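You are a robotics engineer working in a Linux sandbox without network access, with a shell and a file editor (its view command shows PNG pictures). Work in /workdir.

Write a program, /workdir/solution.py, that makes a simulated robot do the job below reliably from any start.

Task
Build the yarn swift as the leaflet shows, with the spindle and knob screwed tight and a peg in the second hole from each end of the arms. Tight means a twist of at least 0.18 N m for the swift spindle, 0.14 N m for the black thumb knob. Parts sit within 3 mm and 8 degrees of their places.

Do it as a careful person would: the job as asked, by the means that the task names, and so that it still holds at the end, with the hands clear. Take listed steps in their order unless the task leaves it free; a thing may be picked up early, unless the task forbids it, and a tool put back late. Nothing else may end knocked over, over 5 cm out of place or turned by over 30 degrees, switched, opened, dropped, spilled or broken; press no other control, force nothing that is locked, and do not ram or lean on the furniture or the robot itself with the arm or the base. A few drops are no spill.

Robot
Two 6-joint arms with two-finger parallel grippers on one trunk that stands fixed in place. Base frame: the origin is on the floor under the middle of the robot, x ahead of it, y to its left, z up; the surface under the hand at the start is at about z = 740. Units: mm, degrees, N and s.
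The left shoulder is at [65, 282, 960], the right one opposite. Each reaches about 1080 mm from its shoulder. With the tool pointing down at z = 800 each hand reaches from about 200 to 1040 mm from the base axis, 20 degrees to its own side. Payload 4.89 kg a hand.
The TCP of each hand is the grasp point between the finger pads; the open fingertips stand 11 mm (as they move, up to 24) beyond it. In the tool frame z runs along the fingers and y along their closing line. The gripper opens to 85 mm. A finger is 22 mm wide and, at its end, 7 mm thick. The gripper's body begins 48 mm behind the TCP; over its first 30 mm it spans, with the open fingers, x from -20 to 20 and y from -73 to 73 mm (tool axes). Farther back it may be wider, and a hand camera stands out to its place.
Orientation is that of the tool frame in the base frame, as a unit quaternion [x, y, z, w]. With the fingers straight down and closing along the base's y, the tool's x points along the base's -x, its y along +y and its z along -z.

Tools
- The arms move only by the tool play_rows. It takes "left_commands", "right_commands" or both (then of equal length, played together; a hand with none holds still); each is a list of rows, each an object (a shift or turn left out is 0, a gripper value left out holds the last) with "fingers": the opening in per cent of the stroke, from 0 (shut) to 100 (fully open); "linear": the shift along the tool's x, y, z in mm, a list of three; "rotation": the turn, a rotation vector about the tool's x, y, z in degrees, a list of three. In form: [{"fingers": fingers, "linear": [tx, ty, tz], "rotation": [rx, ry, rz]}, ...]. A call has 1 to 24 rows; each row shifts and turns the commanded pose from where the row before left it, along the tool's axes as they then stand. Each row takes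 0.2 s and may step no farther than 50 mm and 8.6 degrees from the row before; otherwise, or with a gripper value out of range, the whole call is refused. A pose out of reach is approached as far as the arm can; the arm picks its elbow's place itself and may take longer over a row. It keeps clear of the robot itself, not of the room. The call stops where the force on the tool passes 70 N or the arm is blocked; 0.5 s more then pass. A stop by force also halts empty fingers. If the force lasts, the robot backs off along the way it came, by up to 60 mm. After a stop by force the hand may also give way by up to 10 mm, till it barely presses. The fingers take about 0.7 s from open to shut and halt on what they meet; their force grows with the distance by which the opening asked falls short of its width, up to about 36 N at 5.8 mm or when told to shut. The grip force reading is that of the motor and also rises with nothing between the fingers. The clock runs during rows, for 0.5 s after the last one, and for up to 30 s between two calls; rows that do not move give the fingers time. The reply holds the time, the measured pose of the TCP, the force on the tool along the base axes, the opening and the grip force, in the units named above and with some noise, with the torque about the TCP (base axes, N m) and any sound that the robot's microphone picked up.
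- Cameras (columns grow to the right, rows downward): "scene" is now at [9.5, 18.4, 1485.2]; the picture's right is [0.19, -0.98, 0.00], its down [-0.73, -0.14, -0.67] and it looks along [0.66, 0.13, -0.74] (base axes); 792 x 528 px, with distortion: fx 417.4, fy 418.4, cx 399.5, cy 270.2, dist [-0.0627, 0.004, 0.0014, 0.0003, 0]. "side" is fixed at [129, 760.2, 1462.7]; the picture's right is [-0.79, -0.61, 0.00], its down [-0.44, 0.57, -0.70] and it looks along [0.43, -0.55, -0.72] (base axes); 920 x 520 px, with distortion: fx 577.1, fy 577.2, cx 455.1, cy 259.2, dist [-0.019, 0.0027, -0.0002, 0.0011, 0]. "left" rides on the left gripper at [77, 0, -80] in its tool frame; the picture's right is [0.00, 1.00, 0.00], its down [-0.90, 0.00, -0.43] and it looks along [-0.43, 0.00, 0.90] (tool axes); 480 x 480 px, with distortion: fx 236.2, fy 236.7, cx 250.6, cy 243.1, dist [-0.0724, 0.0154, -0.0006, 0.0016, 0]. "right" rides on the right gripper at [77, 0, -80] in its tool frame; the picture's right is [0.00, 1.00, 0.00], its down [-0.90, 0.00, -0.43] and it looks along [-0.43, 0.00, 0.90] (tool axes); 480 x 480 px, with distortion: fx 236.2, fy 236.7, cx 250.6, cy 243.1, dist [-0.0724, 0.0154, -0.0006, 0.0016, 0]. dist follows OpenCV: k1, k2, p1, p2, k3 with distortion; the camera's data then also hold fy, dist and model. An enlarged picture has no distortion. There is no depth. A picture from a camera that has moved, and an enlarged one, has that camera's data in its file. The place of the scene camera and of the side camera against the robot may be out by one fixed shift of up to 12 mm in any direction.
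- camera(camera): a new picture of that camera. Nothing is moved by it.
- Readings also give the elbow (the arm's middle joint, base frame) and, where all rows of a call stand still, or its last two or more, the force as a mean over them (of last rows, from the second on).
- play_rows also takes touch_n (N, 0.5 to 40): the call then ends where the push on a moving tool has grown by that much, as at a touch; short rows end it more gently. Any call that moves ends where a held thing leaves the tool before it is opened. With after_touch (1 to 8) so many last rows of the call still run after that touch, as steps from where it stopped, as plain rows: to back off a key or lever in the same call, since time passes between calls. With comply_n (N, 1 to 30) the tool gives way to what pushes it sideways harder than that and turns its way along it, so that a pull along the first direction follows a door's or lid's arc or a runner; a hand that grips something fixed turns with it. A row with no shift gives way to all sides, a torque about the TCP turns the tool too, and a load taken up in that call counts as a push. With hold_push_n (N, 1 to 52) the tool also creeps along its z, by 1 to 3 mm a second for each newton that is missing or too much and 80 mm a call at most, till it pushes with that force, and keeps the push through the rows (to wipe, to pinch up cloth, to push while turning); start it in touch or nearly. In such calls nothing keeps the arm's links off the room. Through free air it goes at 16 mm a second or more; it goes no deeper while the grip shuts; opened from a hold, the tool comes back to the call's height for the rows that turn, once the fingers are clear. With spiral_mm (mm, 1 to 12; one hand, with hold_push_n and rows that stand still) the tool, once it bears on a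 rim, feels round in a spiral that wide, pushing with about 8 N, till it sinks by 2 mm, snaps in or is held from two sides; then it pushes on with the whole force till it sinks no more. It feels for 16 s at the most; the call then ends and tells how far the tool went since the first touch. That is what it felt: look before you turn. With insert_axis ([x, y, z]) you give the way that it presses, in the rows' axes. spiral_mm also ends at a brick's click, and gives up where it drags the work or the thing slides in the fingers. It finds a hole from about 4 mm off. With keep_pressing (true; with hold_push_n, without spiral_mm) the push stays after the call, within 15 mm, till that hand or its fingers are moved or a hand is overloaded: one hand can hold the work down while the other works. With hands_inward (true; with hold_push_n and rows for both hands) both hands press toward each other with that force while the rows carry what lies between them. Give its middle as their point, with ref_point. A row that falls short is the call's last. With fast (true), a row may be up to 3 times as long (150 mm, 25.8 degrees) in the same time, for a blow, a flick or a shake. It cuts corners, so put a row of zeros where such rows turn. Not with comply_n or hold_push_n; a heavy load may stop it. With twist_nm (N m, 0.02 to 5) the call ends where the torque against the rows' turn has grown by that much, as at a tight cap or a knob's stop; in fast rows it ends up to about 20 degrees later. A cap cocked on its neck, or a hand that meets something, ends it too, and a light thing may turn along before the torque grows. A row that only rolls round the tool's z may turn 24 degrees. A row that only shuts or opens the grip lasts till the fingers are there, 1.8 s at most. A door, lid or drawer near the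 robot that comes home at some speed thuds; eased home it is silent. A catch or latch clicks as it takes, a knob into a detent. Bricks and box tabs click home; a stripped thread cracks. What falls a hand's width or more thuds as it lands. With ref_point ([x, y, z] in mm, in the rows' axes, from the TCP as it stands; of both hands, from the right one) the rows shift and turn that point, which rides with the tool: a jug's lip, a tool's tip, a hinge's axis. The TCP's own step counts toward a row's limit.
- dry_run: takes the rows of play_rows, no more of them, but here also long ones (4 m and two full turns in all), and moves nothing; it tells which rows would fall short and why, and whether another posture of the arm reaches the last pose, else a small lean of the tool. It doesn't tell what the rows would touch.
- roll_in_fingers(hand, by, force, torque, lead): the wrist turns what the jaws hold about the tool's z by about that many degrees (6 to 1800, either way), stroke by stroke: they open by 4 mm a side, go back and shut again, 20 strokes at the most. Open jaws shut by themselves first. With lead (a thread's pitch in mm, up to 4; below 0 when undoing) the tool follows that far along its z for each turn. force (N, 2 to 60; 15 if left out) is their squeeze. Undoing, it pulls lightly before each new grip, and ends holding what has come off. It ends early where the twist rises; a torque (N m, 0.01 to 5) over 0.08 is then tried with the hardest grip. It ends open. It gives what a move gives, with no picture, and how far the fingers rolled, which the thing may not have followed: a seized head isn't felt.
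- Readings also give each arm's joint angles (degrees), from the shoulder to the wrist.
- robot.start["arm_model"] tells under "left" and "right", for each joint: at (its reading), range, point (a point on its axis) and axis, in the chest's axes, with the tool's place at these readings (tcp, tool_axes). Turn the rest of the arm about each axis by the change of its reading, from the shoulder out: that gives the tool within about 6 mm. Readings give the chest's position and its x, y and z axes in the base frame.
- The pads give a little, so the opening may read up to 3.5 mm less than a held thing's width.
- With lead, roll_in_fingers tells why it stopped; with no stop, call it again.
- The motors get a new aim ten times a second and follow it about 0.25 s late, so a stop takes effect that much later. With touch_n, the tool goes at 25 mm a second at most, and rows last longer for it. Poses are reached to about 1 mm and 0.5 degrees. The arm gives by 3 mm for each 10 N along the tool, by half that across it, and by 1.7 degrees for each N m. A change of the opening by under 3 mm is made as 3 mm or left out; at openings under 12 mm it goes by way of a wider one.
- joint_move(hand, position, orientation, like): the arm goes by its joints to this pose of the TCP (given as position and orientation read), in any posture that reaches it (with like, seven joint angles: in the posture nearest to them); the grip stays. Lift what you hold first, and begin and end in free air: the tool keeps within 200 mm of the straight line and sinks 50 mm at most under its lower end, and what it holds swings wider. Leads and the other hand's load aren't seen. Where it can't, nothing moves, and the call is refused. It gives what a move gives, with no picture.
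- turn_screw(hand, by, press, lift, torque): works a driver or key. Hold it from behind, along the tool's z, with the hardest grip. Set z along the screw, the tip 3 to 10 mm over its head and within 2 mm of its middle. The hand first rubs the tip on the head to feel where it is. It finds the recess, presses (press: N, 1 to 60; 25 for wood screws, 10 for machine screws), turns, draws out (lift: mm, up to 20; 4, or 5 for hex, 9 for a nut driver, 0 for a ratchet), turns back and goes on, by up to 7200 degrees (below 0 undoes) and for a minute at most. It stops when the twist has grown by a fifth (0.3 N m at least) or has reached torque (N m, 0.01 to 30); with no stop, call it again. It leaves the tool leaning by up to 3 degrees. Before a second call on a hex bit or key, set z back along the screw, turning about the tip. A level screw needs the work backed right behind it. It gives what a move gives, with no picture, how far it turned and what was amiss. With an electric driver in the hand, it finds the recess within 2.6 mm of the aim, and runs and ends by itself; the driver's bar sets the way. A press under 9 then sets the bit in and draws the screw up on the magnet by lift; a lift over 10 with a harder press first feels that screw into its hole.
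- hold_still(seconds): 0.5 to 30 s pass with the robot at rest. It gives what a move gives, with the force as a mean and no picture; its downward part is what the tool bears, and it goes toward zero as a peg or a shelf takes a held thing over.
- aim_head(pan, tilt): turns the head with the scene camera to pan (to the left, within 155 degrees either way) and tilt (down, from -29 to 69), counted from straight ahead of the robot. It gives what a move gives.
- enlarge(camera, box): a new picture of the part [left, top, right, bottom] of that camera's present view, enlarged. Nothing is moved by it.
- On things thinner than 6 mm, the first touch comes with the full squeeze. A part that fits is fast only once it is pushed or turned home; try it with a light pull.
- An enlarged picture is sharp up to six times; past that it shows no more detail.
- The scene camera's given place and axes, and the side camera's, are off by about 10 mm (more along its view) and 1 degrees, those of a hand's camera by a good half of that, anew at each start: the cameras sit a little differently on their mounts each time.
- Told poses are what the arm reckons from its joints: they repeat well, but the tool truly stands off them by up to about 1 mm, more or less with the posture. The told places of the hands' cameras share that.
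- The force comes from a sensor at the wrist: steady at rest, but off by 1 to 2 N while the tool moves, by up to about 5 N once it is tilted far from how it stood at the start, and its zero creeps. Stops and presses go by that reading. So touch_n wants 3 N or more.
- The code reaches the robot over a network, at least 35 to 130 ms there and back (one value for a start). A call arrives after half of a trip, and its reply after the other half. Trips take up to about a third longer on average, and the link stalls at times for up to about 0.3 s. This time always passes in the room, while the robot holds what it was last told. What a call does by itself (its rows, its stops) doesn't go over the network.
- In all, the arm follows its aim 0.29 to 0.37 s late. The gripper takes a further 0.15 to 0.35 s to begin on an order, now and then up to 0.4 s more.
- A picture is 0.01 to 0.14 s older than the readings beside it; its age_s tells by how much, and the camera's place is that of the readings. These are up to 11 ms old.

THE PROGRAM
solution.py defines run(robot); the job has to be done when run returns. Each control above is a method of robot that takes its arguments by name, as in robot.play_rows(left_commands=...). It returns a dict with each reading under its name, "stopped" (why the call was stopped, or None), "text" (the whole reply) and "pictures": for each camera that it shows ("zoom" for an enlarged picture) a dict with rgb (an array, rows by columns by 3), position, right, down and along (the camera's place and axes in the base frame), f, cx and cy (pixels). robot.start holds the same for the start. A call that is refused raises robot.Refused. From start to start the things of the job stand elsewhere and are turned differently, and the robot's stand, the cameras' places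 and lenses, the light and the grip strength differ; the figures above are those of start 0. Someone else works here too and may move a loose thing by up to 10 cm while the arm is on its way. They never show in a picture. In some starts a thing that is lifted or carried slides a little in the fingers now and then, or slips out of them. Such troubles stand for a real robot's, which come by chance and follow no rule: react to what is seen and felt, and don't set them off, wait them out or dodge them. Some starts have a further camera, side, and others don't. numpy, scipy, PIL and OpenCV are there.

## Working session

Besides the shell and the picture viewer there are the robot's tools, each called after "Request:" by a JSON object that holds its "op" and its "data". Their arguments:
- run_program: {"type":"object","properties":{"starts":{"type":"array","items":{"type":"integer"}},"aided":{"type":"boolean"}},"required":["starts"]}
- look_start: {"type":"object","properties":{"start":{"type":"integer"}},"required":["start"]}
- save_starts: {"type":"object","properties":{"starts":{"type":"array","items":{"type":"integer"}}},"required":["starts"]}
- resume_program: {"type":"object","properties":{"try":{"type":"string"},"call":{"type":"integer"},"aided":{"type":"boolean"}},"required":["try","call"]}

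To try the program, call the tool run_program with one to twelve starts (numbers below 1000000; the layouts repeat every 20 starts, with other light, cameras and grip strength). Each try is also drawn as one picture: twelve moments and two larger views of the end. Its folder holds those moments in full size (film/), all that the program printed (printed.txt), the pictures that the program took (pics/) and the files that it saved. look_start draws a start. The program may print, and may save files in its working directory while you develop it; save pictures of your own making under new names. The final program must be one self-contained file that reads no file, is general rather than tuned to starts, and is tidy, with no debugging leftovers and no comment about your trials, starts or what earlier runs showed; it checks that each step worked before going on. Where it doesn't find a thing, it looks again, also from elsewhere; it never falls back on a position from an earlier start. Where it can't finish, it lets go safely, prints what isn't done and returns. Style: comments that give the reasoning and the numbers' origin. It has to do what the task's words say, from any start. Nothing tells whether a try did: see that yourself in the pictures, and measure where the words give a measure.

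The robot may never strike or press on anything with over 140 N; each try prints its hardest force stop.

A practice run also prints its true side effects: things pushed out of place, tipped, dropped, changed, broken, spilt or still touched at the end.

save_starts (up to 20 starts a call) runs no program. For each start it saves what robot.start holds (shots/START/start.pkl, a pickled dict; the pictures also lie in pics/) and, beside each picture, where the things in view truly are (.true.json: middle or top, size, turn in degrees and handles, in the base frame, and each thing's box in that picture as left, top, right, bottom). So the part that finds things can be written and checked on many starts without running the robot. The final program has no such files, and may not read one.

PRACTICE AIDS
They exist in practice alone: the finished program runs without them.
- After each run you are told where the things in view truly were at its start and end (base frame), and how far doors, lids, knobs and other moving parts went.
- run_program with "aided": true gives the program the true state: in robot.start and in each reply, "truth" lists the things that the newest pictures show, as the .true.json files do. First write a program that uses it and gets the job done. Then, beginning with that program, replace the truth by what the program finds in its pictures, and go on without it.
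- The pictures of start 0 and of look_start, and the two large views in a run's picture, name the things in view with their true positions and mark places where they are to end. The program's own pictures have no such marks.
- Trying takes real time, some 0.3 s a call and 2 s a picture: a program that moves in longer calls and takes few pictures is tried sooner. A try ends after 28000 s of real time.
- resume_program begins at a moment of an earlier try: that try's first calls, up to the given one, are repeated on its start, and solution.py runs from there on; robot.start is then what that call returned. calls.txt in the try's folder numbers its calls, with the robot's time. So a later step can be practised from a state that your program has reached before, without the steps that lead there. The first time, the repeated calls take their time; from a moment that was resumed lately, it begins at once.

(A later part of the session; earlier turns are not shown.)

View /workdir/runs/062_start209/film.png

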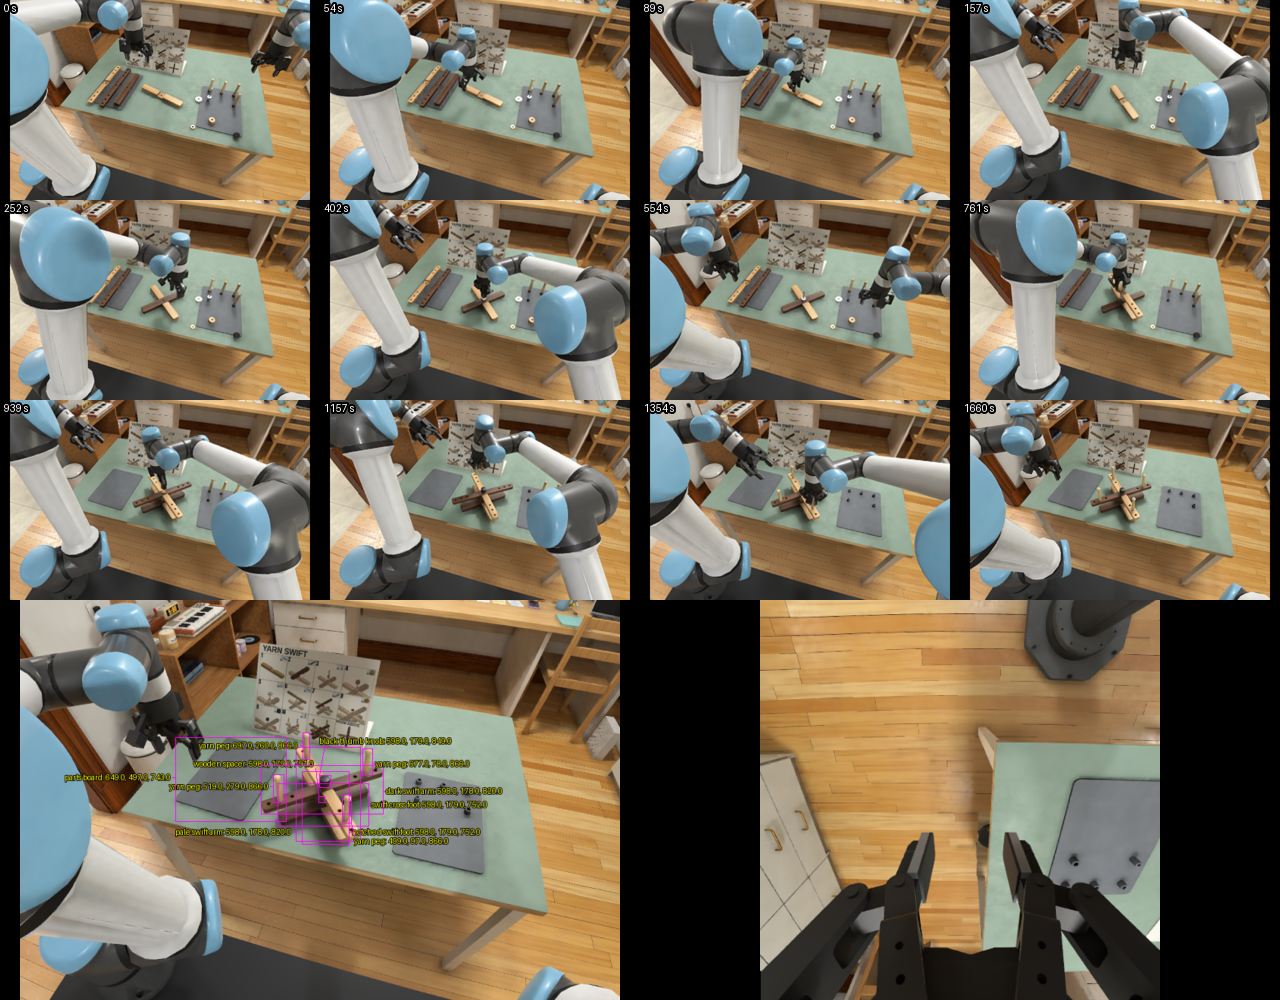

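```bash
cd /workdir && sed -n 1150,1480p solution.py
```

```text
            views.append(hand.view_of(part, guess))
        return views

    def inspect(self, hand, part, guess, fallen=False):
        """The pose of a loose part from close by, or None if it is not there."""
        measure = measure_tall if part.tall else measure_disc if part.round else measure_bar
        pose, quality = measure(part, self.stereo(hand, part, guess), guess, fallen)
        if quality < (FAINT if part is SPINDLE else GOOD if part.round else TRUE_BAR):
            return None
        # The way it must be resting tells its height better than the pictures do.
        height = pose.p[2] - TABLE
        # A narrow bar's roll is judged less well than its slope.
        slope = np.degrees(abs(pose.R[2, 0]))
        flat = pose.tilt < (2 if part.tall else 8) if part.round else slope < 1.8 and pose.tilt < 4.8
        if flat and height < SOCKETED + 3:
            rest = 0 if height < BOARD / 2 else SOCKETED if part.tall else BOARD
            return upright(at_height(pose.points(Z * part.height), TABLE + rest), pose.yaw)
        return pose

    def note_loose(self, part, pose):
        """Records a part that has been seen from close by, in place of what was taken to be there."""
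        body = cKDTree(pose.points(part.body())[:, :2])

        def is_replaced(known):
            near = body.query(middle(known.part, known.pose).p[:2])[0] < 14
            return (near or part is not PEG) if known.part is part else (near and known.merit < CERTAIN)

        self.loose = [Sighting(0.7, part, pose)] + [known for known in self.loose if not is_replaced(known)]

    def search(self, part):
        """Yields the poses at which a part shows, looking from one place after another, the likeliest first."""
        looked = []
        for number, (hand, place) in enumerate(self.lookouts(part)):
            fallen = part in self.lost or number >= 2
            view, seen = self.survey(hand, place, SMALL if part.round else BARS)
            sightings = [(merit, pose) for merit, pose in seen[part] if merit > (POSSIBLE if fallen else LIKELY)]
            if part is PEG:  # those nearest the swift first, while there is room beside it
                sightings = [(merit + (2 + pose.p[1] / 300) * (merit > 0.45), pose) for merit, pose in sightings]
            if fallen:
                sightings += self.spot_fallen(part, view)
            most = len(looked) + 3
            for _, guess in sorted(sightings, key=lambda pair: -pair[0]):
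                centre = middle(part, guess).p
                if len(looked) < most and all(np.linalg.norm(centre - p) > 12 for p in looked):
                    looked.append(centre)
                    pose = self.inspect(hand, part, guess, fallen)
                    if pose:
                        yield pose

    def find(self, part):
        """The pose of a loose part.  What has misled the hand twice is tried again only if there is nothing else."""
        found = None
        for pose in self.search(part):
            found = found or pose
            if sum(np.linalg.norm(middle(part, pose).p - place) < 18 for place in self.missed) < 2:
                found = pose
                break
        if not found:
            raise GiveUp(f"the {part.name} is nowhere to be seen")
        self.note_loose(part, found)
        return found

    def calibrate(self, hand, foot, doubt):
        """Finds the camera's mounting error from six views of the foot's hole.

        Turning the hand separates a shift of the camera from the hole's place;
        pitching it and changing the distance separate a turn from a shift.
        """
        notch = Z * NOTCHED_FOOT.height / 2
        self.use(hand)
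        hand.open()
        self.hover(hand, Pose(foot.points(notch) + [50, 0, 230], downward()))
        foot, quality = fit(NOTCHED_FOOT, [hand.view()], foot, (30, 30, 0, 0, 0, 6), effort=6000)
        if quality < GOOD:
            raise Trouble("the notched foot is not where it was")
        hole, height, views, marks = foot.points(notch), foot.points(notch)[2], [], []
        for yaw, pitch, offset in ((0, 0, (50, 0, 230)), (0, 20, (100, 70, 150)), (0, -20, (-40, -70, 150)),
                                   (-50, 0, (40, 0, 140)), (55, 0, (10, 0, 140)), (110, 0, (60, 0, 140))):
            yaw *= -hand.outward
            self.hover(hand, Pose(hole + turn(Z * yaw) @ offset, downward(yaw, pitch)))
            view = hand.view(hole, 90)
            mark, _ = fit(FOOT_HOLE, [view], upright(hole), (24, 24, 0, 0, 0, 0), effort=5000)
            mark, quality = fit(FOOT_HOLE, [view], mark, (2, 2, 12, 0, 0, 0), Pose(mark.p, view.camera.R), effort=300)
            if quality < 0.55:
                raise Trouble("the foot's hole was not seen")
            views.append(view)
            marks.append(np.array(view.project(mark.p)))
            hand.mount, hole, misses = solve_mount(views, marks, height, doubt)
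        # A foot that lay still leaves 0.1 to 0.6 mm.
        if misses.max() > 1.2:
            hand.mount = np.zeros(6)
            raise Trouble("the foot moved while the camera was calibrated")
        return upright(at_height(hole, height) - notch, foot.yaw)

    # ---- picking

    def standing_grasps(self, part, pose, lean=0.0, stations=(BESIDE_NOTCH,)):
        """Ways to take a bar, or a round part that stands, as (cost, pose of the fingertips, width, margin).

        lean is the least angle by which the fingers are to point away from the
        camera, which adds to the hand's reach; stations are places along a bar.
        """
        width, levels = GRIPS[part]
        if part.round:
            def cost_of(aside, pitch):
                # Fingers that cover less than 5 mm of a disc's rim can ride up over its chamfer.
                cover = part.height - levels[0] - (11 * np.sign(pitch) + aside) * np.sin(np.radians(pitch))
                return abs(pitch + lean) / 6 + abs(aside) / 2 + 4 * max(5 - cover, 0)

            pitches = (-lean, -lean - 10) if part.tall else (0, 10, -10, 20, -20)
            ways = [(cost_of(aside, pitch), aside, yaw, pitch) for yaw in range(-180, 180, 10)
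                    for pitch in pitches for aside in ((0,) if part.tall else (0, 4, -4))]
            margins = (9,) if part.tall else (8, 5)
        else:
            double, frame = part.rolled(pose.roll)
            pose, width, levels = pose @ frame, double.width, np.add(levels, double.height - part.height)
            ways = [(abs(pitch) / 5 + rank, station, yaw, pitch) for rank, station in enumerate(stations)
                    for yaw in (0, 180) for pitch in (0, -8, -16)]
            margins = (6, 4, 2.5)
        for cost, aside, yaw, pitch in ways:
            for level in levels:
                # Pitched fingers dip one corner, so they are held that much higher.
                place = turn(Z * yaw) @ [aside, 0, level + 11 * np.sin(np.radians(abs(pitch)))]
                tips = pose @ Pose(place, downward(yaw, pitch))
                corners = tips.points([[x, y * (width / 2 + 12), 0] for x in (-11, 11) for y in (-1, 1)])
                if corners[:, 2].min() > TABLE + 0.7:
                    for margin in margins:
                        yield cost + (level - levels[0]) / 3 + (margins[0] - margin) / 3, tips, width, margin

    def fallen_grasps(self, part, pose, slanted):
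        """Ways to take a round part however it lies: slanted, or else from above."""
        floor = max(pose.points(part.body())[:, 2].min(), TABLE)
        # Along a spindle or peg, the first stretch leaves its lower end in view.
        stations = (60, 55, 72, 84) + (() if slanted else (97,)) if part.tall else (part.height / 2,)
        stations += (30,) * (part is PEG and not slanted)
        if abs(pose.tilt - 90) > 75:
            ways = [(0, yaw) for yaw in range(-120, 121, 15)]
        else:  # taken askew, a long part turns into line as the fingers shut
            ways = [(abs(skew) / 8, heading(pose.axis) + skew + back) for back in ((0,) if slanted else (0, 180))
                    for skew in ((0, 20, -20) if part.tall and not slanted else (0,))]
        for rank, station in enumerate(stations):
            for cost, yaw in ways:
                for pitch in (SLANT,) if slanted else (0, 15, -15, 30, -30, 45):
                    tips = backed(Pose(pose.points(Z * station), downward(yaw, pitch)), -1.5 if slanted else -11)
                    tips = tips.shifted(Z * max(floor + 1.2 + 11 * np.sin(np.radians(abs(pitch))) - tips.p[2], 0))
                    for margin in (9,) if cost else (8, 4):
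                        yield cost + rank + abs(pitch) / 15 + abs(8 - margin) / 3, tips, GRIPS[part][0], margin

    def patch(self, cells):
        """The points of those cells of the map; specks under 60 mm wide are shadows or parts, and left out."""
        core = room_in(cells, self.CELL) > 30
        return self.GROUND[cells & (room_in(~core, self.CELL) < 42)]

    def plan_grasp(self, hand, part, pose, grasps):
        """The plainest of those grasps that is in reach and leaves room round the hand; else None."""
        def near(points, least, most):
            distance = np.linalg.norm((points - pose.p)[:, :2], axis=1)
            return np.vstack([points[(distance >= least) & (distance < most)], [0, 0, 0]])

        body = pose.points(part.body())
        # A rod that passes through the part is no obstacle.
        points = near(self.obstacles(but=pose), 8 * (part.round and pose.tilt < 45), 350)
        on_table = part.round and body[:, 2].min() < TABLE + BOARD / 2
        edge = near(self.patch(self.relief == BOARD) + Z * BOARD, 0, 150 * on_table)
        enough, options = 8.0 if part.round else 3.0, []
        for cost, tips, width, margin in grasps:
            tool, opening = backed(tips, reach(width)), width + 2 * margin
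            # The hand starts with its fingertips 16 mm over the part.
            lift = (body[:, 2].max() + 16 - tips.p[2]) / -tool.axis[2]
            excess = max(np.linalg.norm(hand.overreach(backed(tool, back))) for back in (0, lift))
            if abs(yaw_of(tool)) <= 125 and excess < 12:
                room = min(clearance(tool, hand_boxes(opening), points), enough)
                off_board = min(clearance(tool, hand_boxes(opening)[:2], edge), 5)
                cost += sum(4 for other in self.tried if np.abs(other.p - tool.p).max() < 6
                            and np.abs(other.R - tool.R).max() < 0.2)
                options.append((1.5 * (room + off_board) - cost - abs(yaw_of(tool)) / 60 - excess / 3,
                                Grasp(hand, tool, width, opening, room, lift)))
        for _, grasp in sorted(options, key=lambda option: -option[0]):
            # The boxes are 2 mm larger than the hand.  The ways down and up have to be clear too.
            if grasp.room > -2 and all(
                    clearance(backed(grasp.tool, back).shifted(Z * up), hand_boxes(grasp.opening), points) > -2
                    for up in range(0, 180, 15) for back in (0, grasp.lift)):
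                return grasp
        return None

    def pick(self, part, pose, grasp):
        if grasp is None:
            raise Trouble(f"the {part.name} lies so that it cannot be taken")
        hand, standing = grasp.hand, pose.tilt < 45
        self.use(hand)
        self.tried.append(grasp.tool)
        hand.open(grasp.opening)
        self.travel(hand, backed(grasp.tool, grasp.lift))
        # It looks once more, in case the part has been moved meanwhile.
        view, shape = hand.view_of(part, pose), part if standing else part.bare
        seen, quality = fit(shape, [view], pose, (5, 5, 0, 0, 0, 0 if part.round and standing else 2),
                            upright(middle(part, pose).p), effort=1000)
        # Moved along its length, a bar still matches with its sides.
        slid = not part.round and fit(part, [view], seen, (105, 1.5, 0, 0, 0, 0))[1] > quality + 0.08
        if slid or quality < (FAINT if part is SPINDLE else GOOD):
            self.missed.append(middle(part, pose).p)
            raise Trouble(f"the {part.name} is no longer where it was seen")
        tool = seen @ pose.inverse() @ grasp.tool
        hand.settle(backed(tool, grasp.lift))
        if hand.go(backed(tool, 7), 5.0, touch_n=6) or hand.go(tool, 1.5, touch_n=6):
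            # A stop just short is at the board, on which the part then rests as well.
            if np.linalg.norm(hand.pose.p - tool.p) > (4 if standing else 7):
                hand.go(backed(tool, grasp.lift))
                raise Trouble(f"the fingers met something beside the {part.name}")
        hand.shut()
        if abs(hand.width - grasp.width) > 3:
            hand.open(grasp.opening)
            hand.go(backed(tool, grasp.lift))
            raise Trouble(f"the fingers missed the {part.name}")
        hand.take(part, seen)
        self.tried, self.missed = [], []
        self.homes.setdefault(part, seen)
        self.loose = [known for known in self.loose if known.pose is not pose]
        if part.tall and standing and abs(pose.p[2] - TABLE - SOCKETED) < 0.1:
            self.sockets.append(upright(at_height(pose.p, TABLE + BOARD)))
        else:
            self.lost.pop(part, None)
        # A spindle or peg can slide 60 mm and still be held; even then it has to be out of its socket.
        if standing and part.tall:
            hand.go(hand.pose.shifted(seen.axis * 85), 10.0)
            hand.measure_slide()
        else:
            hand.go(hand.pose.shifted(Z * (40 if standing else 85)), 10.0)

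    def let_go(self, hand):
        """Opens the fingers and draws them off the part."""
        part = hand.part
        top = hand.load.points(part.body())[:, 2].max()
        hand.open(max(part.width * part.round, hand.width) + 14)
        hand.go(hand.pose.shifted(Z * max(20, top + 42 - hand.pose.p[2])), 20.0)

    def set_down(self, hand, goal, yaw):
        """Sets the held part on the ground at `goal`, and lets go."""
        tool = hand.holding_pose(goal, yaw)
        self.travel(hand, tool.shifted(Z * 30))
        if not hand.go(tool.shifted(Z * 9), 5.0, touch_n=5):
            hand.go(tool.shifted(-Z * 4), 1.0, touch_n=4)
        self.let_go(hand)

    def clear_place(self, hand):
        """A flat, bare place in reach of that hand, with nothing tall where the slanted right hand goes."""
        wish = self.built[NOTCHED_FOOT].p + ([-30, -330, 0] if hand is self.right else [-150, -250, 0])
        view, _ = self.survey(self.right, at_height(wish, TABLE + 330), SMALL)
        tall = self.obstacles()
        tall = tall[tall[:, 2] > TABLE + 35][::8]
        options = []
        for surface, ground in (("table", self.GROUND), ("board", self.GROUND + Z * BOARD)):
            room = room_in(look_up(view.mask(surface), view.project(ground)) > 0.5, self.CELL)
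            for place, space in zip(ground[room > 25], room[room > 25]):
                way = tall - place
                blocked = ((np.abs(way[:, 0]) < 90) & (way[:, 1] > -260) & (way[:, 1] < 90)).any()
                blocked |= np.linalg.norm(place - hand.base) > 850
                options.append((min(space, 70) - 0.08 * np.linalg.norm(place - wish) - 100 * blocked, place))
        if not options:
            raise Trouble("there is no room to lay a part down")
        return max(options, key=lambda option: option[0])[1]

    def end_grasp(self, hand, bar, direction, station, spin=0.0):
        """A grasp of the feet or the arms, by that one of the four ends which points nearest to `direction`."""
        end = min((self.built[bar] @ upright((0, 0, 0), quarter) for quarter in (0, 90, 180, 270)),
                  key=lambda pose: abs(wrap(pose.yaw - direction)))
        tool = backed(Pose(end.points([station, 0, 5]), downward(end.yaw + spin)), reach(bar.width))
        return Grasp(hand, tool, bar.width, bar.width + 16, None, 45)

    def take_hold(self, grasp, shut=True):
        """Sets the fingers round a part of the swift; tells whether they got there."""
        hand = grasp.hand
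        hand.open(grasp.opening)
        self.cross(hand, backed(grasp.tool, grasp.lift))
        if hand.go(grasp.tool, 4.0, touch_n=5):
            return False
        if shut:
            hand.shut()
        return not shut or abs(hand.width - grasp.width) < 3

    def move_swift(self, grasp, parts, angle=0.0, shift=0 * Z):
        """Slowly turns or slides those parts of the swift.

        The jolt of shutting fingers would shake pegs out; so if there are any, one open finger pushes.
        """
        hand, centre = grasp.hand, self.built[NOTCHED_FOOT].p
        slack = unit(shift + angle * np.cross(Z, grasp.tool.p - centre)) * (grasp.opening - grasp.width) / 2
        moves = [(0, slack), (angle, shift), (0, -turn(Z * angle) @ slack)] if self.pegs else [(angle, shift)]
        self.park(self.other(hand))
        self.working = hand
        if self.take_hold(grasp, shut=not self.pegs):
            for move in moves:
                hand.play(hand.swing(centre, *move, step=1.5))
            for part in parts:
                self.built[part] = self.built[part].shifted(shift) @ upright((0, 0, 0), angle)
            self.pegs = {hole: upright(centre + shift, angle) @ pose.shifted(-centre)
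                         for hole, pose in self.pegs.items()}
        hand.open(grasp.opening)
        hand.go(hand.pose.shifted(Z * 50))

    def make_room(self, part, pose):
        """Slides the swift away from a part that has rolled against it; tells whether that was possible."""
        body = pose.points(part.body())
        body = body[body[:, 2] < TABLE + 12]
        if not self.built or not len(body):
            return False
        swift = np.vstack([known.points(other.body()) for other, known in self.built.items()])
        feet, fallen = swift[swift[:, 2] < TABLE + 1], cKDTree(body[:, :2])
        others = cKDTree(np.vstack([known.points(other.body()) for _, other, known in self.loose if known is not pose]
                                   + [self.patch(self.relief != 0)]))

        def gap(shift):
            return min(fallen.query((feet + shift)[:, :2])[0].min(), 85)

        shifts = []
        for way in turn(Z * np.arange(0, 360, 10)[:, None]) @ X:
            for length in range(20, 130, 10):
                if others.query(swift + way * length)[0].min() < 10 or gap(way * length) < gap(0) + 0.35 * length:
                    break
                shifts.append(way * length)
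        if not shifts:
            return False
        bar = [bar for bar in BARS if bar in self.built][-1]
        # Farther than 820 from its base, the right hand would have to lean to the last hole.
        far = self.built[bar].p - self.right.base
        shift = max(shifts, key=lambda shift: gap(shift) - 0.05 * np.linalg.norm(shift)
                    - 0.4 * max(np.linalg.norm((far + shift)[:2]) - 820, 0))
        if self.pegs:  # a finger that pushes the knob, square on, turns neither feet nor arms
            tips = Pose(self.built[KNOB].points(Z * 4), downward(wrap(heading(shift) - 90, 180)))
            grasps = [Grasp(self.right, backed(tips, reach(KNOB.width)), KNOB.width, KNOB.width + 16, 8, 45)]
        else:
```

```bash
cd /workdir && sed -n 985,1150p solution.py; sed -n 1480,1620p solution.py
```

```text
        """Up, across and down, no higher than it takes to clear all by 12 mm."""
        points, boxes = self.obstacles(), hand.boxes()

        def clear(start, end):
            return all(clearance(pose, boxes, points) > 12 for pose in between(start, end, 15.0))

        if not clear(hand.pose, target):
            for z in max(hand.pose.p[2], target.p[2]) + np.arange(0, 300, 10):
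                start, end = (Pose(at_height(pose.p, z), pose.R) for pose in (hand.pose, target))
                if clear(start, end):
                    break
            for pose, low in ((start, hand.pose), (end, target)):
                if z > low.p[2] + 1:
                    hand.go(pose)
        hand.go(target)

    def hover(self, hand, target):
        """Travels to a pose for looking, drawn within reach and raised until it is clear."""
        points, boxes = self.obstacles(), hand.boxes()
        target = target.shifted(-hand.overreach(target))
        while clearance(target, boxes, points) < 14:
            target = target.shifted(Z * 5)
        self.travel(hand, target)

    def park(self, hand):
        """Out to its own side, above everything, and out of the other's way."""
        self.cross(hand, Pose(np.array([450.0, hand.outward * 480, TABLE + 270]), downward()))

    def post(self, *targets):
        """Stands the left camera beside the swift, where no peg hides those points from it."""
        def camera(angle):
            if targets:  # as close as the right hand allows: nearly 4 pixels to the mm
                return at_height(targets[0], TABLE) + turn(Z * angle) @ [0, 330, 295]
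            return self.built[NOTCHED_FOOT].p + turn(Z * angle) @ [0, 450, 330]

        def room(angle):
            gaps = [np.linalg.norm(target + unit(camera(angle) - target) * way - peg.points(Z * height))
                    for target in targets for way in range(80, 260, 10)
                    for peg in self.pegs.values() for height in (60, 80, 97)]
            return min(gaps + [24])

        angle = max((0, 8, -8, 16, -16, 24), key=room)
        # Pitched like this, its own fingers hide nothing up to the pegs' tops.
        axes = downward(angle - 90, -45)
        tool = Pose(camera(angle) - axes @ self.left.eye.p, axes)
        if np.linalg.norm(tool.p - self.left.pose.p) > 10:
            self.left.open()
            self.travel(self.left, tool)

    def use(self, hand):
        """Moves the other hand aside.  The left one waits where it sees the swift from the side."""
        if hand is not self.working:
            self.park(self.other(hand))
            if hand is self.right and NOTCHED_FOOT in self.built:
                self.post()
            self.working = hand

    # ---- finding

    def survey(self, hand, place, parts):
        """Looks down from `place` and notes where those parts lie."""
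        self.use(hand)
        hand.open()
        self.hover(hand, Pose(np.array(place, float), downward()))
        view, seen = hand.view(), {}
        for surface, height in (("table", 0), ("board", BOARD)):
            self.relief[look_up(view.mask(surface), view.project(self.GROUND + Z * height)) > 0.5] = height
        for part, pose in self.fixed():
            view.blank(part, pose)
        for part in parts:
            if part in self.built:
                continue
            level = TABLE + (SOCKETED if part.tall else BOARD / 2) + part.height / 2
            spread = (4, 4, 0, 0, 0, 0) if part.tall else (4, 4, 4, 15, 15, 0) if part.round else (8, 6, 6, 0, 3, 3)
            seen[part] = self.sift(part, spot(part, view, level, spread, count=8 if part in (PEG, KNOB) else 4))
            self.merge(part, [Sighting(merit, part, pose) for merit, pose in seen[part] if merit > LIKELY], view)
        return view, seen

    def merge(self, part, new, view):
        """Keeps the best of a part's old and new sightings; one that this picture should show and does not, fades."""
        old = [known for known in self.loose if known.part is part]

        def same(one, others):
            return [other for other in others if np.linalg.norm(other.pose.p - one.pose.p) < 25]

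        merged = [one._replace(merit=max(other.merit for other in same(one, old + [one]))) for one in new]
        merged += [one._replace(merit=one.merit / (1 + view.shows(one.pose.points(part.body()))))
                   for one in old if not same(one, new)]
        merged.sort(key=lambda one: -one.merit)
        self.loose = ([known for known in self.loose if known.part is not part]
                      + [one for one in merged[:4 - len(self.pegs) if part is PEG else 1] if one.merit > POSSIBLE])

    def sift(self, part, sightings):
        """Drops faint sightings, and those of a knob that are really of a black socket."""
        sockets = self.sockets + self.poses_of(PEG, SPINDLE) if part is KNOB else []
        return [(merit, pose) for merit, pose in sightings if merit > POSSIBLE
                and all(np.linalg.norm((middle(part, pose).p - socket.p)[:2]) > 21 for socket in sockets)]

    def spot_fallen(self, part, view):
        """Sightings of a part on its side, or on top of something else."""
        for other, pose in self.things(CERTAIN):
            if other is not part:
                view.blank(other, pose)
        if part.round:
            spread = (4, 4, 8, 6, 14, 0) if part.tall else (4, 4, 4, 15, 15, 0)
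            found = spot(part, view, TABLE + (BOARD + part.width) / 2, spread, lying=True, count=8)
        else:
            found = [(merit, pose.shifted(Z * (part.width - part.height) / 2)) for merit, pose
                     in spot(part.rolled(90)[0], view, TABLE + (BOARD + part.width) / 2, (14, 8, 8, 0, 8, 4))]
        if not part.tall:
            spread = (4, 4, 14, 25, 25, 0) if part.round else (14, 8, 20, 10, 14, 4)
            for level in (25, 55, 85):
                found += spot(part, view, TABLE + level + part.height / 2, spread, count=2)
        return self.sift(part, found)

    def lookouts(self, part):
        """Hands and places to look from: where it fell, over the swift and the parts last seen, then all over.

        The camera sees from 20 degrees behind the vertical to 37 ahead, so the
        hand stands short of the farthest part.
        """
        own = self.hand_for(part)
        if part in self.lost:
            yield own, at_height(self.lost[part], TABLE + 330)
            if self.built:  # with the camera right over it, all four corners between the feet show
                yield own, at_height(self.built[NOTCHED_FOOT].p, TABLE + 260) + X * own.eye.p[0]
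        known = np.array([pose.p for pose in self.poses_of(*(SMALL if part.round else BARS))])
        if len(known):
            far, centre = known[:, 0].max(), (known.min(0) + known.max(0)) / 2
            if part.round:
                yield own, (min(far - 105, centre[0] + 40), centre[1], TABLE + 330)
            else:
                yield own, (centre[0], centre[1], TABLE + 400)
        for hand in (own, self.other(own)):
            for x, y, z in ((600, 250, 440), (480, -150, 340), (720, -150, 340), (720, 100, 340),
                            (480, 100, 340), (480, 420, 340), (720, 400, 340)):
                yield hand, (x, hand.outward * y, TABLE + z)

    def arm_points(self):
        """Points on the arms of the swift, which overhang the table."""
        return np.vstack([self.built[arm].points(arm.body()) for arm in (PALE_ARM, DARK_ARM) if arm in self.built]
                         + [[0, 0, 0]])

    def stereo(self, hand, part, guess):
        """Two pictures of a part from about 130 mm apart, and from a side where the arms do not hide it."""
        yaw, centre = 0.0 if part.round else wrap(guess.yaw, 180), middle(part, guess).p
        above = centre + Z * (part.height / 2 + 150 if part.tall and guess.tilt < 45 else 210)
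        ways = [(yaw, 47, 65)]  # a direction, and how far back and to each side the camera stands
        if part.round and part not in self.built:
            ways += [(angle, 75, 55) for angle in sorted(range(-165, 181, 15), key=abs)]
        arms = cKDTree(self.arm_points())

        def eyes(angle, back, side):
            return above + np.array([[-back, side, 0], [-back, -side, 0]]) @ turn(Z * angle).T

        def merit(way):
            # A long part's edges tell its distance only if they run across the line between the two places.
            across = np.linalg.norm(np.cross(guess.axis, turn(Z * way[0]) @ Y)) * part.tall
            gap = min(arms.query(np.linspace(centre, eye, 30))[0].min() for eye in eyes(*way))
            return min(gap, 30) + 10 * min(across, 0.7)

        way, views = max(ways, key=merit), []
        axes = downward(np.clip(way[0], -110, 110))
        for place in sorted(eyes(*way) - axes @ hand.eye.p, key=lambda p: np.linalg.norm(p - hand.pose.p)):
            self.hover(hand, Pose(place, axes))
            views.append(hand.view_of(part, guess))
        else:
            grasps = [self.plan_grasp(hand, bar, self.built[bar], self.standing_grasps(
                bar, self.built[bar], stations=(55, -75, -100))) for hand in (self.left, self.right)]
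        grasps = [grasp for grasp in grasps if grasp and grasp.room > 2]
        if grasps:
            self.move_swift(grasps[0], list(self.built), shift=shift)
        return bool(grasps)

    def turn_over(self):
        """Rolls the bar in the left hand right way up, by passing it to the right hand and back.

        The hands meet at right angles round the bar, so each pass makes a quarter
        turn.  If the first is enough, they meet side by side for the second.
        """
        part = self.left.part
        for giver, taker in ((self.left, self.right), (self.right, self.left)):
            grip = middle(part, giver.held).inverse()
            roll = (Pose(0 * Z, downward()) @ giver.held).roll
            step, end = int(np.clip(roll, -90, 90)), np.sign(grip.p[0])
            bar = upright((480, 0, TABLE + 220), 90 * end * giver.outward)
            self.cross(giver, Pose(bar.p, bar.R @ turn(X * (roll - step / 2))) @ grip)
            # The taker leans toward its own end of the bar, which keeps the wrists apart.
            double = part.rolled(roll - step)[0]
            tips = Pose(np.array([-end * BESIDE_NOTCH, 0, -2]), downward(90 - 90 * end, -20))
            tool = backed(Pose(bar.p, bar.R @ turn(X * step / 2)) @ tips, reach(double.width))
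            taker.open(double.width + 30)
            self.cross(taker, backed(tool, 60).shifted(Y * taker.outward * 160))
            taker.go(backed(tool, 60), 25.0)
            if not taker.go(tool, 5.0, touch_n=6):
                taker.shut()
            if abs(taker.width - double.width) > 4:
                taker.open(double.width + 30)
                taker.go(backed(tool, 70))
                raise Trouble(f"the {part.name} could not be handed over")
            taker.take(part, giver.load)
            giver.open(giver.width + 20)
            giver.go(backed(giver.pose, 60), 15.0)
            giver.go(giver.pose.shifted(Y * giver.outward * 200))
            self.working, taker.origin = taker, (self.homes[part], wrap(self.homes[part].yaw, 180))
        self.park(self.right)

    def lay_out(self, hand):
        """Sets a part that has been rescued down again, as near to upright as this grip allows."""
        part, place = hand.part, self.beds.get(hand.part)
        if not part.round:
            home = self.homes[part]
            if hand.load.roll and abs(hand.held.inverse().p[0]) < BESIDE_NOTCH + 15:
                self.turn_over()
            roll = (Pose(0 * Z, downward()) @ hand.held).roll
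            self.set_down(hand, home @ part.rolled(roll)[1].inverse(), wrap(home.yaw, 180))
        else:
            pitch = heading([-hand.held.axis[2], hand.held.axis[0]])  # of the hand, if the part stood
            if SLANT - 95 < pitch < SLANT and not part.tall:
                self.set_down(hand, upright(place), 0.0 if abs(pitch) < 25 else -90 * np.sign(pitch))
            else:
                self.set_down(hand, on_side(part, place + Z * part.width / 2, -90), 90 * np.sign(pitch))
        self.lost[part] = hand.pose.p

    def fetch(self, part, lean):
        """Takes up a part so that it can be held upright.

        A round one that has fallen over is laid in a clear place with its top to
        the right, taken there at a slant and given a quarter turn.  One that is
        on its head takes two such turns.  What has rolled out of the right hand's
        reach is brought to the clear place by the left one.  A bar that lies badly
        goes back to its board first.
        """
        own = self.hand_for(part)
        for _ in range(8):
            pose = self.find(part)
            bedded = part in self.beds and np.linalg.norm(middle(part, pose).p - self.beds[part]) < 70
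            ready = bedded and pose.axis[1] < -0.85
            final, rescues = None, []
            if pose.tilt < 40:
                final = self.plan_grasp(own, part, pose, self.standing_grasps(part, pose, lean))
            elif ready and part.tall:
                final = self.plan_grasp(own, part, pose, self.fallen_grasps(part, pose, True))
            if final and (final.room > 2 or part not in self.lost) and not self.is_covered(part, pose):
                return self.pick(part, pose, final)
            if not part.round:
                rescues = [self.plan_grasp(own, part, pose,
                                           self.standing_grasps(part, pose, stations=(BESIDE_NOTCH, 70, 100)))]
            elif pose.tilt > 40 or not part.tall:
                # Up to 820 mm from its base, the right hand has reach to spare in any posture.
                hands = sorted((self.right, self.left), key=lambda hand: max(np.hypot(*(pose.p - hand.base)[:2]), 820))
                rescues = [self.plan_grasp(hand, part, pose, self.fallen_grasps(part, pose, ready or pose.tilt > 135))
                           for hand in hands]
            grasp = max(filter(None, [final] + rescues), key=lambda grasp: min(grasp.room, 2), default=None)
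            if (not grasp or grasp.room < 2 or self.is_covered(part, pose)) and self.make_room(part, pose):
                continue
            if grasp is final:
                return self.pick(part, pose, final)
            if part.round and not bedded:
                self.beds[part] = self.clear_place(grasp.hand)
                self.note_loose(part, pose)
            self.pick(part, pose, grasp)
            self.lay_out(grasp.hand)
        raise Trouble(f"the {part.name} cannot be stood up")

    def is_covered(self, part, pose):
        """Whether a part would strike the swift's arms from below if it were lifted."""
        body, arms = pose.points(part.body()), self.arm_points()
        below = body[body[:, 2] < arms[0, 2] - 5]
        return len(below) > 0 and cKDTree(arms[:, :2]).query(below[:, :2])[0].min() < 6


# ------------------------------------------------------------------ building

# Heights of the parts' undersides in the finished swift: sums of the parts'
# heights, the half-laps sharing one level.
SEATS = {part: TABLE + height for part, height in (
    (NOTCHED_FOOT, 0), (CROSS_FOOT, 0), (SPINDLE, 2), (SPACER, 40), (RING, 62),
    (PALE_ARM, 71), (DARK_ARM, 71), (WASHER, 89), (KNOB, 99), (PEG, 73))}
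FEET_TOP, ARMS_TOP, ROD_TOP = TABLE + 24, TABLE + 89, TABLE + 110

# How each part goes in, in heights of its underside: where it meets the swift,
# where it is safely engaged and would fall home by itself, and how low it is
# carried.  mark is the feature aimed at, touch the force that ends the way,
# and play the error of aim that gaps and chamfers take up under that force.
Way = namedtuple("Way", "mouth engaged end mark touch play")
WAYS = {part: Way(ROD_TOP, ROD_TOP - 8, SEATS[part], ROD_TIP, 5, 1.1) for part in (SPACER, RING, PALE_ARM, WASHER)}
WAYS[CROSS_FOOT] = Way(FEET_TOP, FEET_TOP - 15, SEATS[CROSS_FOOT], None, 5, 0.6)
WAYS[DARK_ARM] = Way(ROD_TOP, ROD_TOP - 17, SEATS[DARK_ARM], ROD_TIP, 5, 0.6)  # its bore begins 9 up, over its notch
WAYS[SPINDLE] = Way(FEET_TOP, FEET_TOP - 7, SEATS[SPINDLE] + 5, FOOT_HOLE, 4, 0.6)
WAYS[KNOB] = Way(ROD_TOP, ROD_TOP - 1.5, SEATS[KNOB] + 6.5, ROD_TIP, 4, 0.8)
WAYS[PEG] = Way(ARMS_TOP, ARMS_TOP - 11, SEATS[PEG] + 1, PEG_HOLE, 4, 0.45)

# Both threads (M6 and M8) take six turns.  The twist aimed at is over twice the
# task's figure, since a reading may be out by 0.1 N m, and more from a leaning hand.
Thread = namedtuple("Thread", "pitch needed aim")
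THREADS = {SPINDLE: Thread(1.0, 0.18, 0.46), KNOB: Thread(1.25, 0.14, 0.32)}
TURNS = 6
STROKE_YAWS = 145.0, -120.0  # keeps the last joint inside its range of 175 either way


class Builder(Bench):
    """Puts the swift together."""

    stuck = None              # the pose of a part that has stopped short on the swift
    side_error = np.zeros(3)  # by how much the waiting left camera is off at the swift
```

```bash
cd /workdir && ls runs/062_start216 && ls runs/062_start216/pics | wc -l && head -5 runs/062_start216/calls.txt | cut -c1-300; ls dev | head -150 | tr '\n' ' '; cat build.sh; cat src/z_debug.py
```

```text
calls.txt
film
film.png
pics
printed.txt
solution.py
448
1 1.1 s hold_still
2 1.2 s camera
3 2.3 s hold_still
4 2.4 s camera
5 4.8 s play_rows
askew.py base0.py base1.py bias.py c1.py col.py drop.py ds.py e1.py e2.py e20.py e21.py e22.py e23.py e3.py e30.py e31.py e32.py e4.py e5.py e6.py e7.py ed.py edit1.py edit2.py edit3.py fallen.pkl ft.py fv.py g.py gb.py gb2.py gb3.py gb4.py geo.py kn1.py kn2.py kn3.py m1.py m1a.py m2.py m2a.py mix.py mk4.py mkset.py ml1.py ml2.py ml3.py ml4.py p1.py p1_body.py p2.py p2_body.py p3.py p3_body.py p4.py p4_body.py p5.py p5_body.py p6.py p6_body.py p7.py p7_body.py p8.py p8_body.py p9.py p9_body.py pegtrace.py pg.py pg2.py pu.py pu_body.py q1.py q1_body.py q2.py q2_body.py q3.py q3_body.py rel.png rel.py rel2.py rl.py s1.py s1_body.py sh1.py sh2.py sp1.py sv.py t1.py t1_body.py t2.py t2_body.py t3.py t3_body.py t4.py t5.py t6.py tipq.py towasher.py tw.py tw2.py upside.py upside_body.py vt.py w1.py w10.py w11.py w12.py w13.py w14.py w15.py w16.py w17.py w2.py w3.py w4.py w5.py w6.py w7.py w8.py w9.py x1.py x2.py xl.py xlib.py cd /workdir/src; cat a_head.py b_parts.py c_vision.py d_hand.py e_bench.py f_job.py > ../solution.py
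[ "$1" = clean ] || cat z_debug.py >> ../solution.py
[ "$1" = clean ] || [ -z "$1" ] || cat ../dev/$1.py >> ../solution.py
python3 -m py_compile ../solution.py && wc -l ../solution.py


# ---- practice-only instrumentation
import pickle, time, traceback, sys, os
np.set_printoptions(precision=1,suppress=True,linewidth=200)
LOG=open('log.txt','w'); NOW={'t':0,'calls':0,'n':0,'k':0}; FITS=open('fits00.pkl','wb')
def log(*a): 
    _print('%6.1f c%d'%(NOW['t'],NOW['calls']),*a,file=LOG,flush=True)
_print=print
def print(*a):
    log('>>>',*a)
    if not str(a[0]).startswith('done') or 'pegs' in a[0]: _print('%.0f'%NOW['t'],*a)
def pp(p): return '%s tilt %.1f yaw %.1f'%(p.p,p.tilt,p.yaw if p.tilt<45 else heading(p.axis))
_View=View.__init__
def _v(self,picture,mount):
    _View(self,picture,mount); self.raw={k:v for k,v in picture.items() if k!='rgb'}; self.call=NOW['calls']; self.truth=NOW.get('truth',[])
View.__init__=_v
_correct=View.correct
def _c(self,mount): _correct(self,mount); self.mount=np.array(mount)
View.correct=_c
TRUE={'notched foot':'notched','cross foot':'cross','pale arm':'pale','dark arm':'dark','spacer':'spacer','nylon ring':'ring','brass washer':'washer','thumb knob':'knob','spindle':'spindle','peg':'peg'}
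def err(part,pose):
    A=NOW.get('truth',[]); get=lambda k:[t for t in A if k in t['name'].split()]
    if part in (ROD_TIP,FOOT_HOLE,PEG_HOLE):
        P=[np.array(t['centre']) for t in get('spindle' if part is ROD_TIP else 'notched')] if part is not PEG_HOLE else [t['centre']+turn(Z*t['yaw'])@X*s*128 for t in get('pale')+get('dark') for s in (1,-1)]
        return '| ERR %s'%min(((pose.p-p)[:2] for p in P),key=np.linalg.norm) if P else ''
    h={'peg':106,'spindle':108}.get(part.name,part.height)
    c=pose.points(Z*h/2); T=get(TRUE.get(part.name,'#'))
    if not T: return ''
    t=min(T,key=lambda t:np.linalg.norm(c-t['centre']))
    return '| ERR %s tilt %s'%(c-t['centre'],t['tilt'])+('' if part.round else ' dyaw %.1f'%wrap(pose.yaw-t['yaw'],180))
def dump(**d):
    global FITS
    if FITS.tell()>25e6: NOW['k']+=1; FITS=open('fits%02d.pkl'%NOW['k'],'wb')
    pickle.dump(d,FITS); FITS.flush()
def pack(v): return (v.raw,v.mount,v.call,cv2.imencode('.jpg',v.rgb.astype(np.uint8),[1,97,cv2.IMWRITE_JPEG_SAMPLING_FACTOR,cv2.IMWRITE_JPEG_SAMPLING_FACTOR_444])[1])
_fit=fit
def fit(part,views,guess,spread,frame=None,effort=2500):
    pose,q=_fit(part,views,guess,spread,frame,effort); who=sys._getframe(1).f_code.co_name
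    if who not in('spot','calibrate'):
        NOW['n']+=1
        log('  fit#%d'%NOW['n'],who,part.name,'q %.2f'%q,pp(pose),'d',pose.p-guess.p,err(part,pose))
        name=[k+e for k,v in list(globals().items()) if isinstance(v,(Bar,Round)) for e,m in (('',v),('.bare',v.bare)) if m is part] or [part.name.upper()+'.lower_end(42)']
        dump(n=NOW['n'],who=who,part=name[0],views=[pack(v) for v in views],cams=[tuple(v.camera) for v in views],guess=tuple(guess),spread=spread,frame=frame and tuple(frame),pose=tuple(pose),q=q,effort=effort,truth=views[-1].truth)
    return pose,q
_spot=spot
def spot(part,view,level,spread,lying=False,count=4):
    r=_spot(part,view,level,spread,lying,count); log('    spot',part.name,'lying' if lying else '%.0f'%level,['%.2f@%.0f,%.0f'%(m,*middle(part,p).p[:2]) for m,p in r[:5] if m>0.15]); return r
def wrap_method(cls,name,after):
    f=getattr(cls,name)
    def g(self,*a,**k):
        r=f(self,*a,**k); after(self,r,*a,**k); return r
    setattr(cls,name,g)
def _play(h,r,rows,**o):
    if 'twist_nm' in o or r: log('      ',h.side[0],o,'STOP' if r else '','p',h.pose.p,'yaw %.1f'%yaw_of(h.pose),'F',h.force,'Tz %.2f w %.1f'%(h.torque[2],h.width))
wrap_method(Hand,'play',_play)
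def _survey(b,r,h,p,parts): NOW['n']+=1; log('  survey#%d'%NOW['n'],h.side,h.pose.p); dump(n=NOW['n'],who='survey',views=[pack(r[0])],truth=r[0].truth)
wrap_method(Bench,'survey',_survey)
_land=Hand.land
def _l(h,g,s):
    NOW['aim']=g.p; c=NOW['calls']; NOW['mute']=1; _land(h,g,s); NOW['mute']=0; log('       land off',np.array2string(h.load.p-g.p,precision=2),'calls',NOW['calls']-c)
Hand.land=_l
wrap_method(Builder,'twist',lambda b,r,*a:log('  twist %.2f'%r))
wrap_method(Hand,'lower',lambda h,r,z,step,**o:NOW.get('mute') or log('       lower %.1f off'%z,h.load.p-at_height(NOW['aim'],z),'STOP' if r else '',h.force))
wrap_method(Hand,'feel',lambda h,r:log('       feel',r))
wrap_method(Hand,'shut',lambda h,r:log('  shut w',h.width,h.pose.p))
wrap_method(Builder,'follow_feet',lambda b,r:log('  yaws',[(k,t['yaw']) for k in ('notched','pale','spindle','knob') for t in NOW.get('truth',[]) if k in t['name'].split()]))
wrap_method(Bench,'calibrate',lambda b,r,h,f,d:log('  mount',h.side,np.round(h.mount,2).tolist(),pp(r)))
wrap_method(Bench,'plan_grasp',lambda b,r,h,part,pose,g:log('  no grasp',h.side,part.name,pp(pose)) if r is None else log('  grasp',h.side,part.name,pp(pose),'tool yaw %.0f pitch %.0f'%(yaw_of(r.tool),np.degrees(np.arcsin(r.tool.R[2,0]))),'open',r.opening,'room %.1f'%r.room))
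wrap_method(Bench,'move_swift',lambda b,r,g,parts,angle=0,shift=0:log('  MOVED',angle,shift))
wrap_method(Hand,'measure_grip',lambda h,r:log('  held',h.held.p,'axis',h.held.R[:2,2]*57.3))
wrap_method(Builder,'watch',lambda b,r,*a:log('  held',b.right.held.p,'axis',b.right.held.R[:2,2]*57.3))
wrap_method(Builder,'choose_site',lambda b,r:log('  site',r))
wrap_method(Bench,'clear_place',lambda b,r,h:log('  clear place',r))
class Counted:
    def __init__(s,r): s.r=r; s.start=r.start; s.Refused=r.Refused
    def __getattr__(s,n):
        def f(**k):
            try: r=getattr(s.r,n)(**k)
            except s.Refused as e: log('  REFUSED',n,e); raise
            NOW['calls']+=1; NOW['t']=r.get('t',NOW['t'])
            if r.get('truth'): NOW['truth']=r['truth']
            if r.get('stopped') and 'as was asked' not in r['stopped'] and 'torque grew' not in r['stopped']: log('  STOPPED',r['stopped'][:200])
            extra=[l for l in r['text'].split('\n') if n=='play_rows' and not l.startswith(('left','right','t:','chest','head','stopped'))]
            if extra: log('  TEXT',[e[:200] for e in extra])
            return r
        return f
START=int(os.getcwd().split('start')[-1]) if 'start' in os.getcwd() else -1
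_run=run
def run(robot):
    t0=time.time(); c0=time.process_time()
    try: _run(Counted(robot))
    except Exception: log(traceback.format_exc()); raise
    finally: log('real',time.time()-t0,'cpu',time.process_time()-c0)
```

```bash
cd /workdir && cat dev/towasher.py; sed -n 945,985p solution.py; grep -l "no grasp" runs/05[6-9]*/log.txt runs/06*/log.txt 2>/dev/null; ls runs/062_start216/pics | grep -v json | sed -n 100,175p | tr '\n' ' '; grep -n "def attempt" -A48 solution.py
```

```text
_steps=Builder.steps
Builder.steps=lambda self:_steps(self)[:8]
def _pg(b,r,h,part,pose,g):
    if r is not None and part.round and pose.p[2]<743:
        NOW['n']+=1
        pickle.dump(dict(relief=b.relief,pose=tuple(pose),tool=tuple(r.tool),opening=r.opening,things=[(p.name,tuple(q)) for p,q in b.things()],truth=NOW.get('truth')),open('relief%03d.pkl'%NOW['n'],'wb'))
        e=b.patch(b.relief==BOARD)+Z*BOARD
        log('  RELIEF#%d'%NOW['n'],'nearest board %.1f'%np.linalg.norm((e-pose.p)[:,:2],axis=1).min(),'off_board %.1f'%clearance(r.tool,hand_boxes(r.opening)[:2],e))
wrap_method(Bench,'plan_grasp',_pg)
        self.lost = {}     # the places over which parts left the fingers unplanned
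        self.tried = []    # tool poses of the grasps that have failed since the last good one
        self.missed = []   # and the places at which the last look before a grasp did not show the part
        self.homes = {}    # where the parts were first taken from
        self.beds = {}     # the clear places chosen for round parts that have fallen over
        self.relief = np.full(self.GROUND.shape[:2], np.nan)  # 0 where table has been seen, BOARD where board
        self.working = None

    def hand_for(self, part):
        return self.right if part.round else self.left

    def other(self, hand):
        return self.left if hand is self.right else self.right

    def fixed(self):
        """What stays where it is, as (part, pose)."""
        return (list(self.built.items()) + [(PEG, pose) for pose in self.pegs.values()]
                + [(SOCKET, pose) for pose in self.sockets])

    def things(self, merit=0.0):
        return self.fixed() + [(known.part, known.pose) for known in self.loose if known.merit > merit]

    def poses_of(self, *parts):
        return [known.pose for known in self.loose if known.part in parts]

    # ---- moving about

    def obstacles(self, but=None):
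        return np.vstack([pose.points(part.body()) for part, pose in self.things() if pose is not but] + [[0, 0, 0]])

    def travel(self, hand, target):
        """Takes a hand to a pose; the other one first makes way, if it is near."""
        other = self.other(hand)
        if any(np.linalg.norm(backed(pose, back).p - backed(other.pose, other_back).p) < radius + other_radius
               for pose in between(hand.pose, target, 30.0)
               for back, radius in HAND_BALLS for other_back, other_radius in HAND_BALLS):
            self.park(other)
        self.cross(hand, target)

    def cross(self, hand, target):
        """Up, across and down, no higher than it takes to clear all by 12 mm."""
runs/057_start176/log.txt
468_left.png 471_left.png 481_left.png 482_left.png 483_zoom.png 493_left.png 495_left.png 502_right.png 505_right.png 508_right.png 510_zoom.png 512_zoom.png 517_right.png 520_right.png 524_right.png 526_zoom.png 528_zoom.png 530_zoom.png 532_zoom.png 537_right.png 540_right.png 543_right.png 546_zoom.png 548_zoom.png 550_zoom.png 552_zoom.png 555_right.png 558_right.png 560_zoom.png 562_zoom.png 566_zoom.png 574_zoom.png 575_right.png 576_zoom.png 589_zoom.png 591_zoom.png 594_right.png 596_zoom.png 599_zoom.png 602_zoom.png 609_zoom.png 610_zoom.png 611_zoom.png 628_zoom.png 630_zoom.png 681_zoom.png 702_zoom.png 704_zoom.png 706_zoom.png 708_right.png 709_right.png 710_right.png 711_right.png 714_right.png 716_zoom.png 718_zoom.png 722_zoom.png 728_zoom.png 732_zoom.png 734_zoom.png 735_zoom.png 737_zoom.png 744_zoom.png 746_zoom.png 748_zoom.png 750_zoom.png 753_zoom.png 754_zoom.png 757_right.png 759_zoom.png 761_zoom.png 764_zoom.png 773_zoom.png 777_zoom.png 779_zoom.png 780_zoom.png 1855:    def attempt(self, part, place, is_there, lean=0.0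):
1856-        """Fetches a part, places it and looks for it in its place, anew after any trouble."""
1857-        hand, carried = self.hand_for(part), True
1858-        for _ in range(12):
1859-            # A part that has stopped short is taken from there; if that fails, it is looked for afresh.
1860-            stuck, self.stuck, carried = carried and self.stuck, None, False
1861-            try:
1862-                if stuck:
1863-                    unladen, grasps = hand.feel(), self.standing_grasps(part, stuck, lean)
1864-                    self.pick(part, stuck, self.plan_grasp(hand, part, stuck, grasps))
1865-                    if (unladen - hand.feel())[2] > 3:  # no one part weighs over 2 N
1866-                        raise Trouble(f"the swift comes up with the {part.name}")
1867-                else:
1868-                    self.fetch(part, lean)
1869-                carried = True
1870-                place()
1871-            except Trouble as trouble:
1872-                print(f"{trouble}; starting this step again")
1873-                if isinstance(trouble, Slipped):
1874-                    self.lost[part] = self.working.pose.p
1875-                self.recover(self.working)
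1876-                self.use(hand)
1877-            if carried or stuck:
1878-                left_at = hand.pose.p
1879-                if is_there():
1880-                    return
1881-                print(f"the {part.name} is not in its place")
1882-                self.lost.setdefault(part, left_at)
1883-        raise GiveUp(f"the {part.name} could not be fitted")
1884-
1885-    def recover(self, hand):
1886-        """Puts back what the hand still holds, and raises the hand."""
1887-        part = hand.part
1888-        try:
1889-            if part:
1890-                hand.go(hand.pose.shifted(Z * 15), 5.0)
1891-                self.set_down(hand, *hand.origin)
1892-                self.note_loose(part, hand.origin[0])
1893-        except Trouble as trouble:
1894-            print(trouble)
1895-        hand.open(hand.width + 14)
1896-        hand.go(Pose(at_height(hand.pose.p, max(hand.pose.p[2], TABLE + 230)), hand.pose.R), 20.0)
1897-
1898-    def retry(self, action):
1899-        for _ in range(4):
1900-            try:
1901-                return action()
1902-            except Trouble as trouble:
1903-                print(f"{trouble}; trying again")
```

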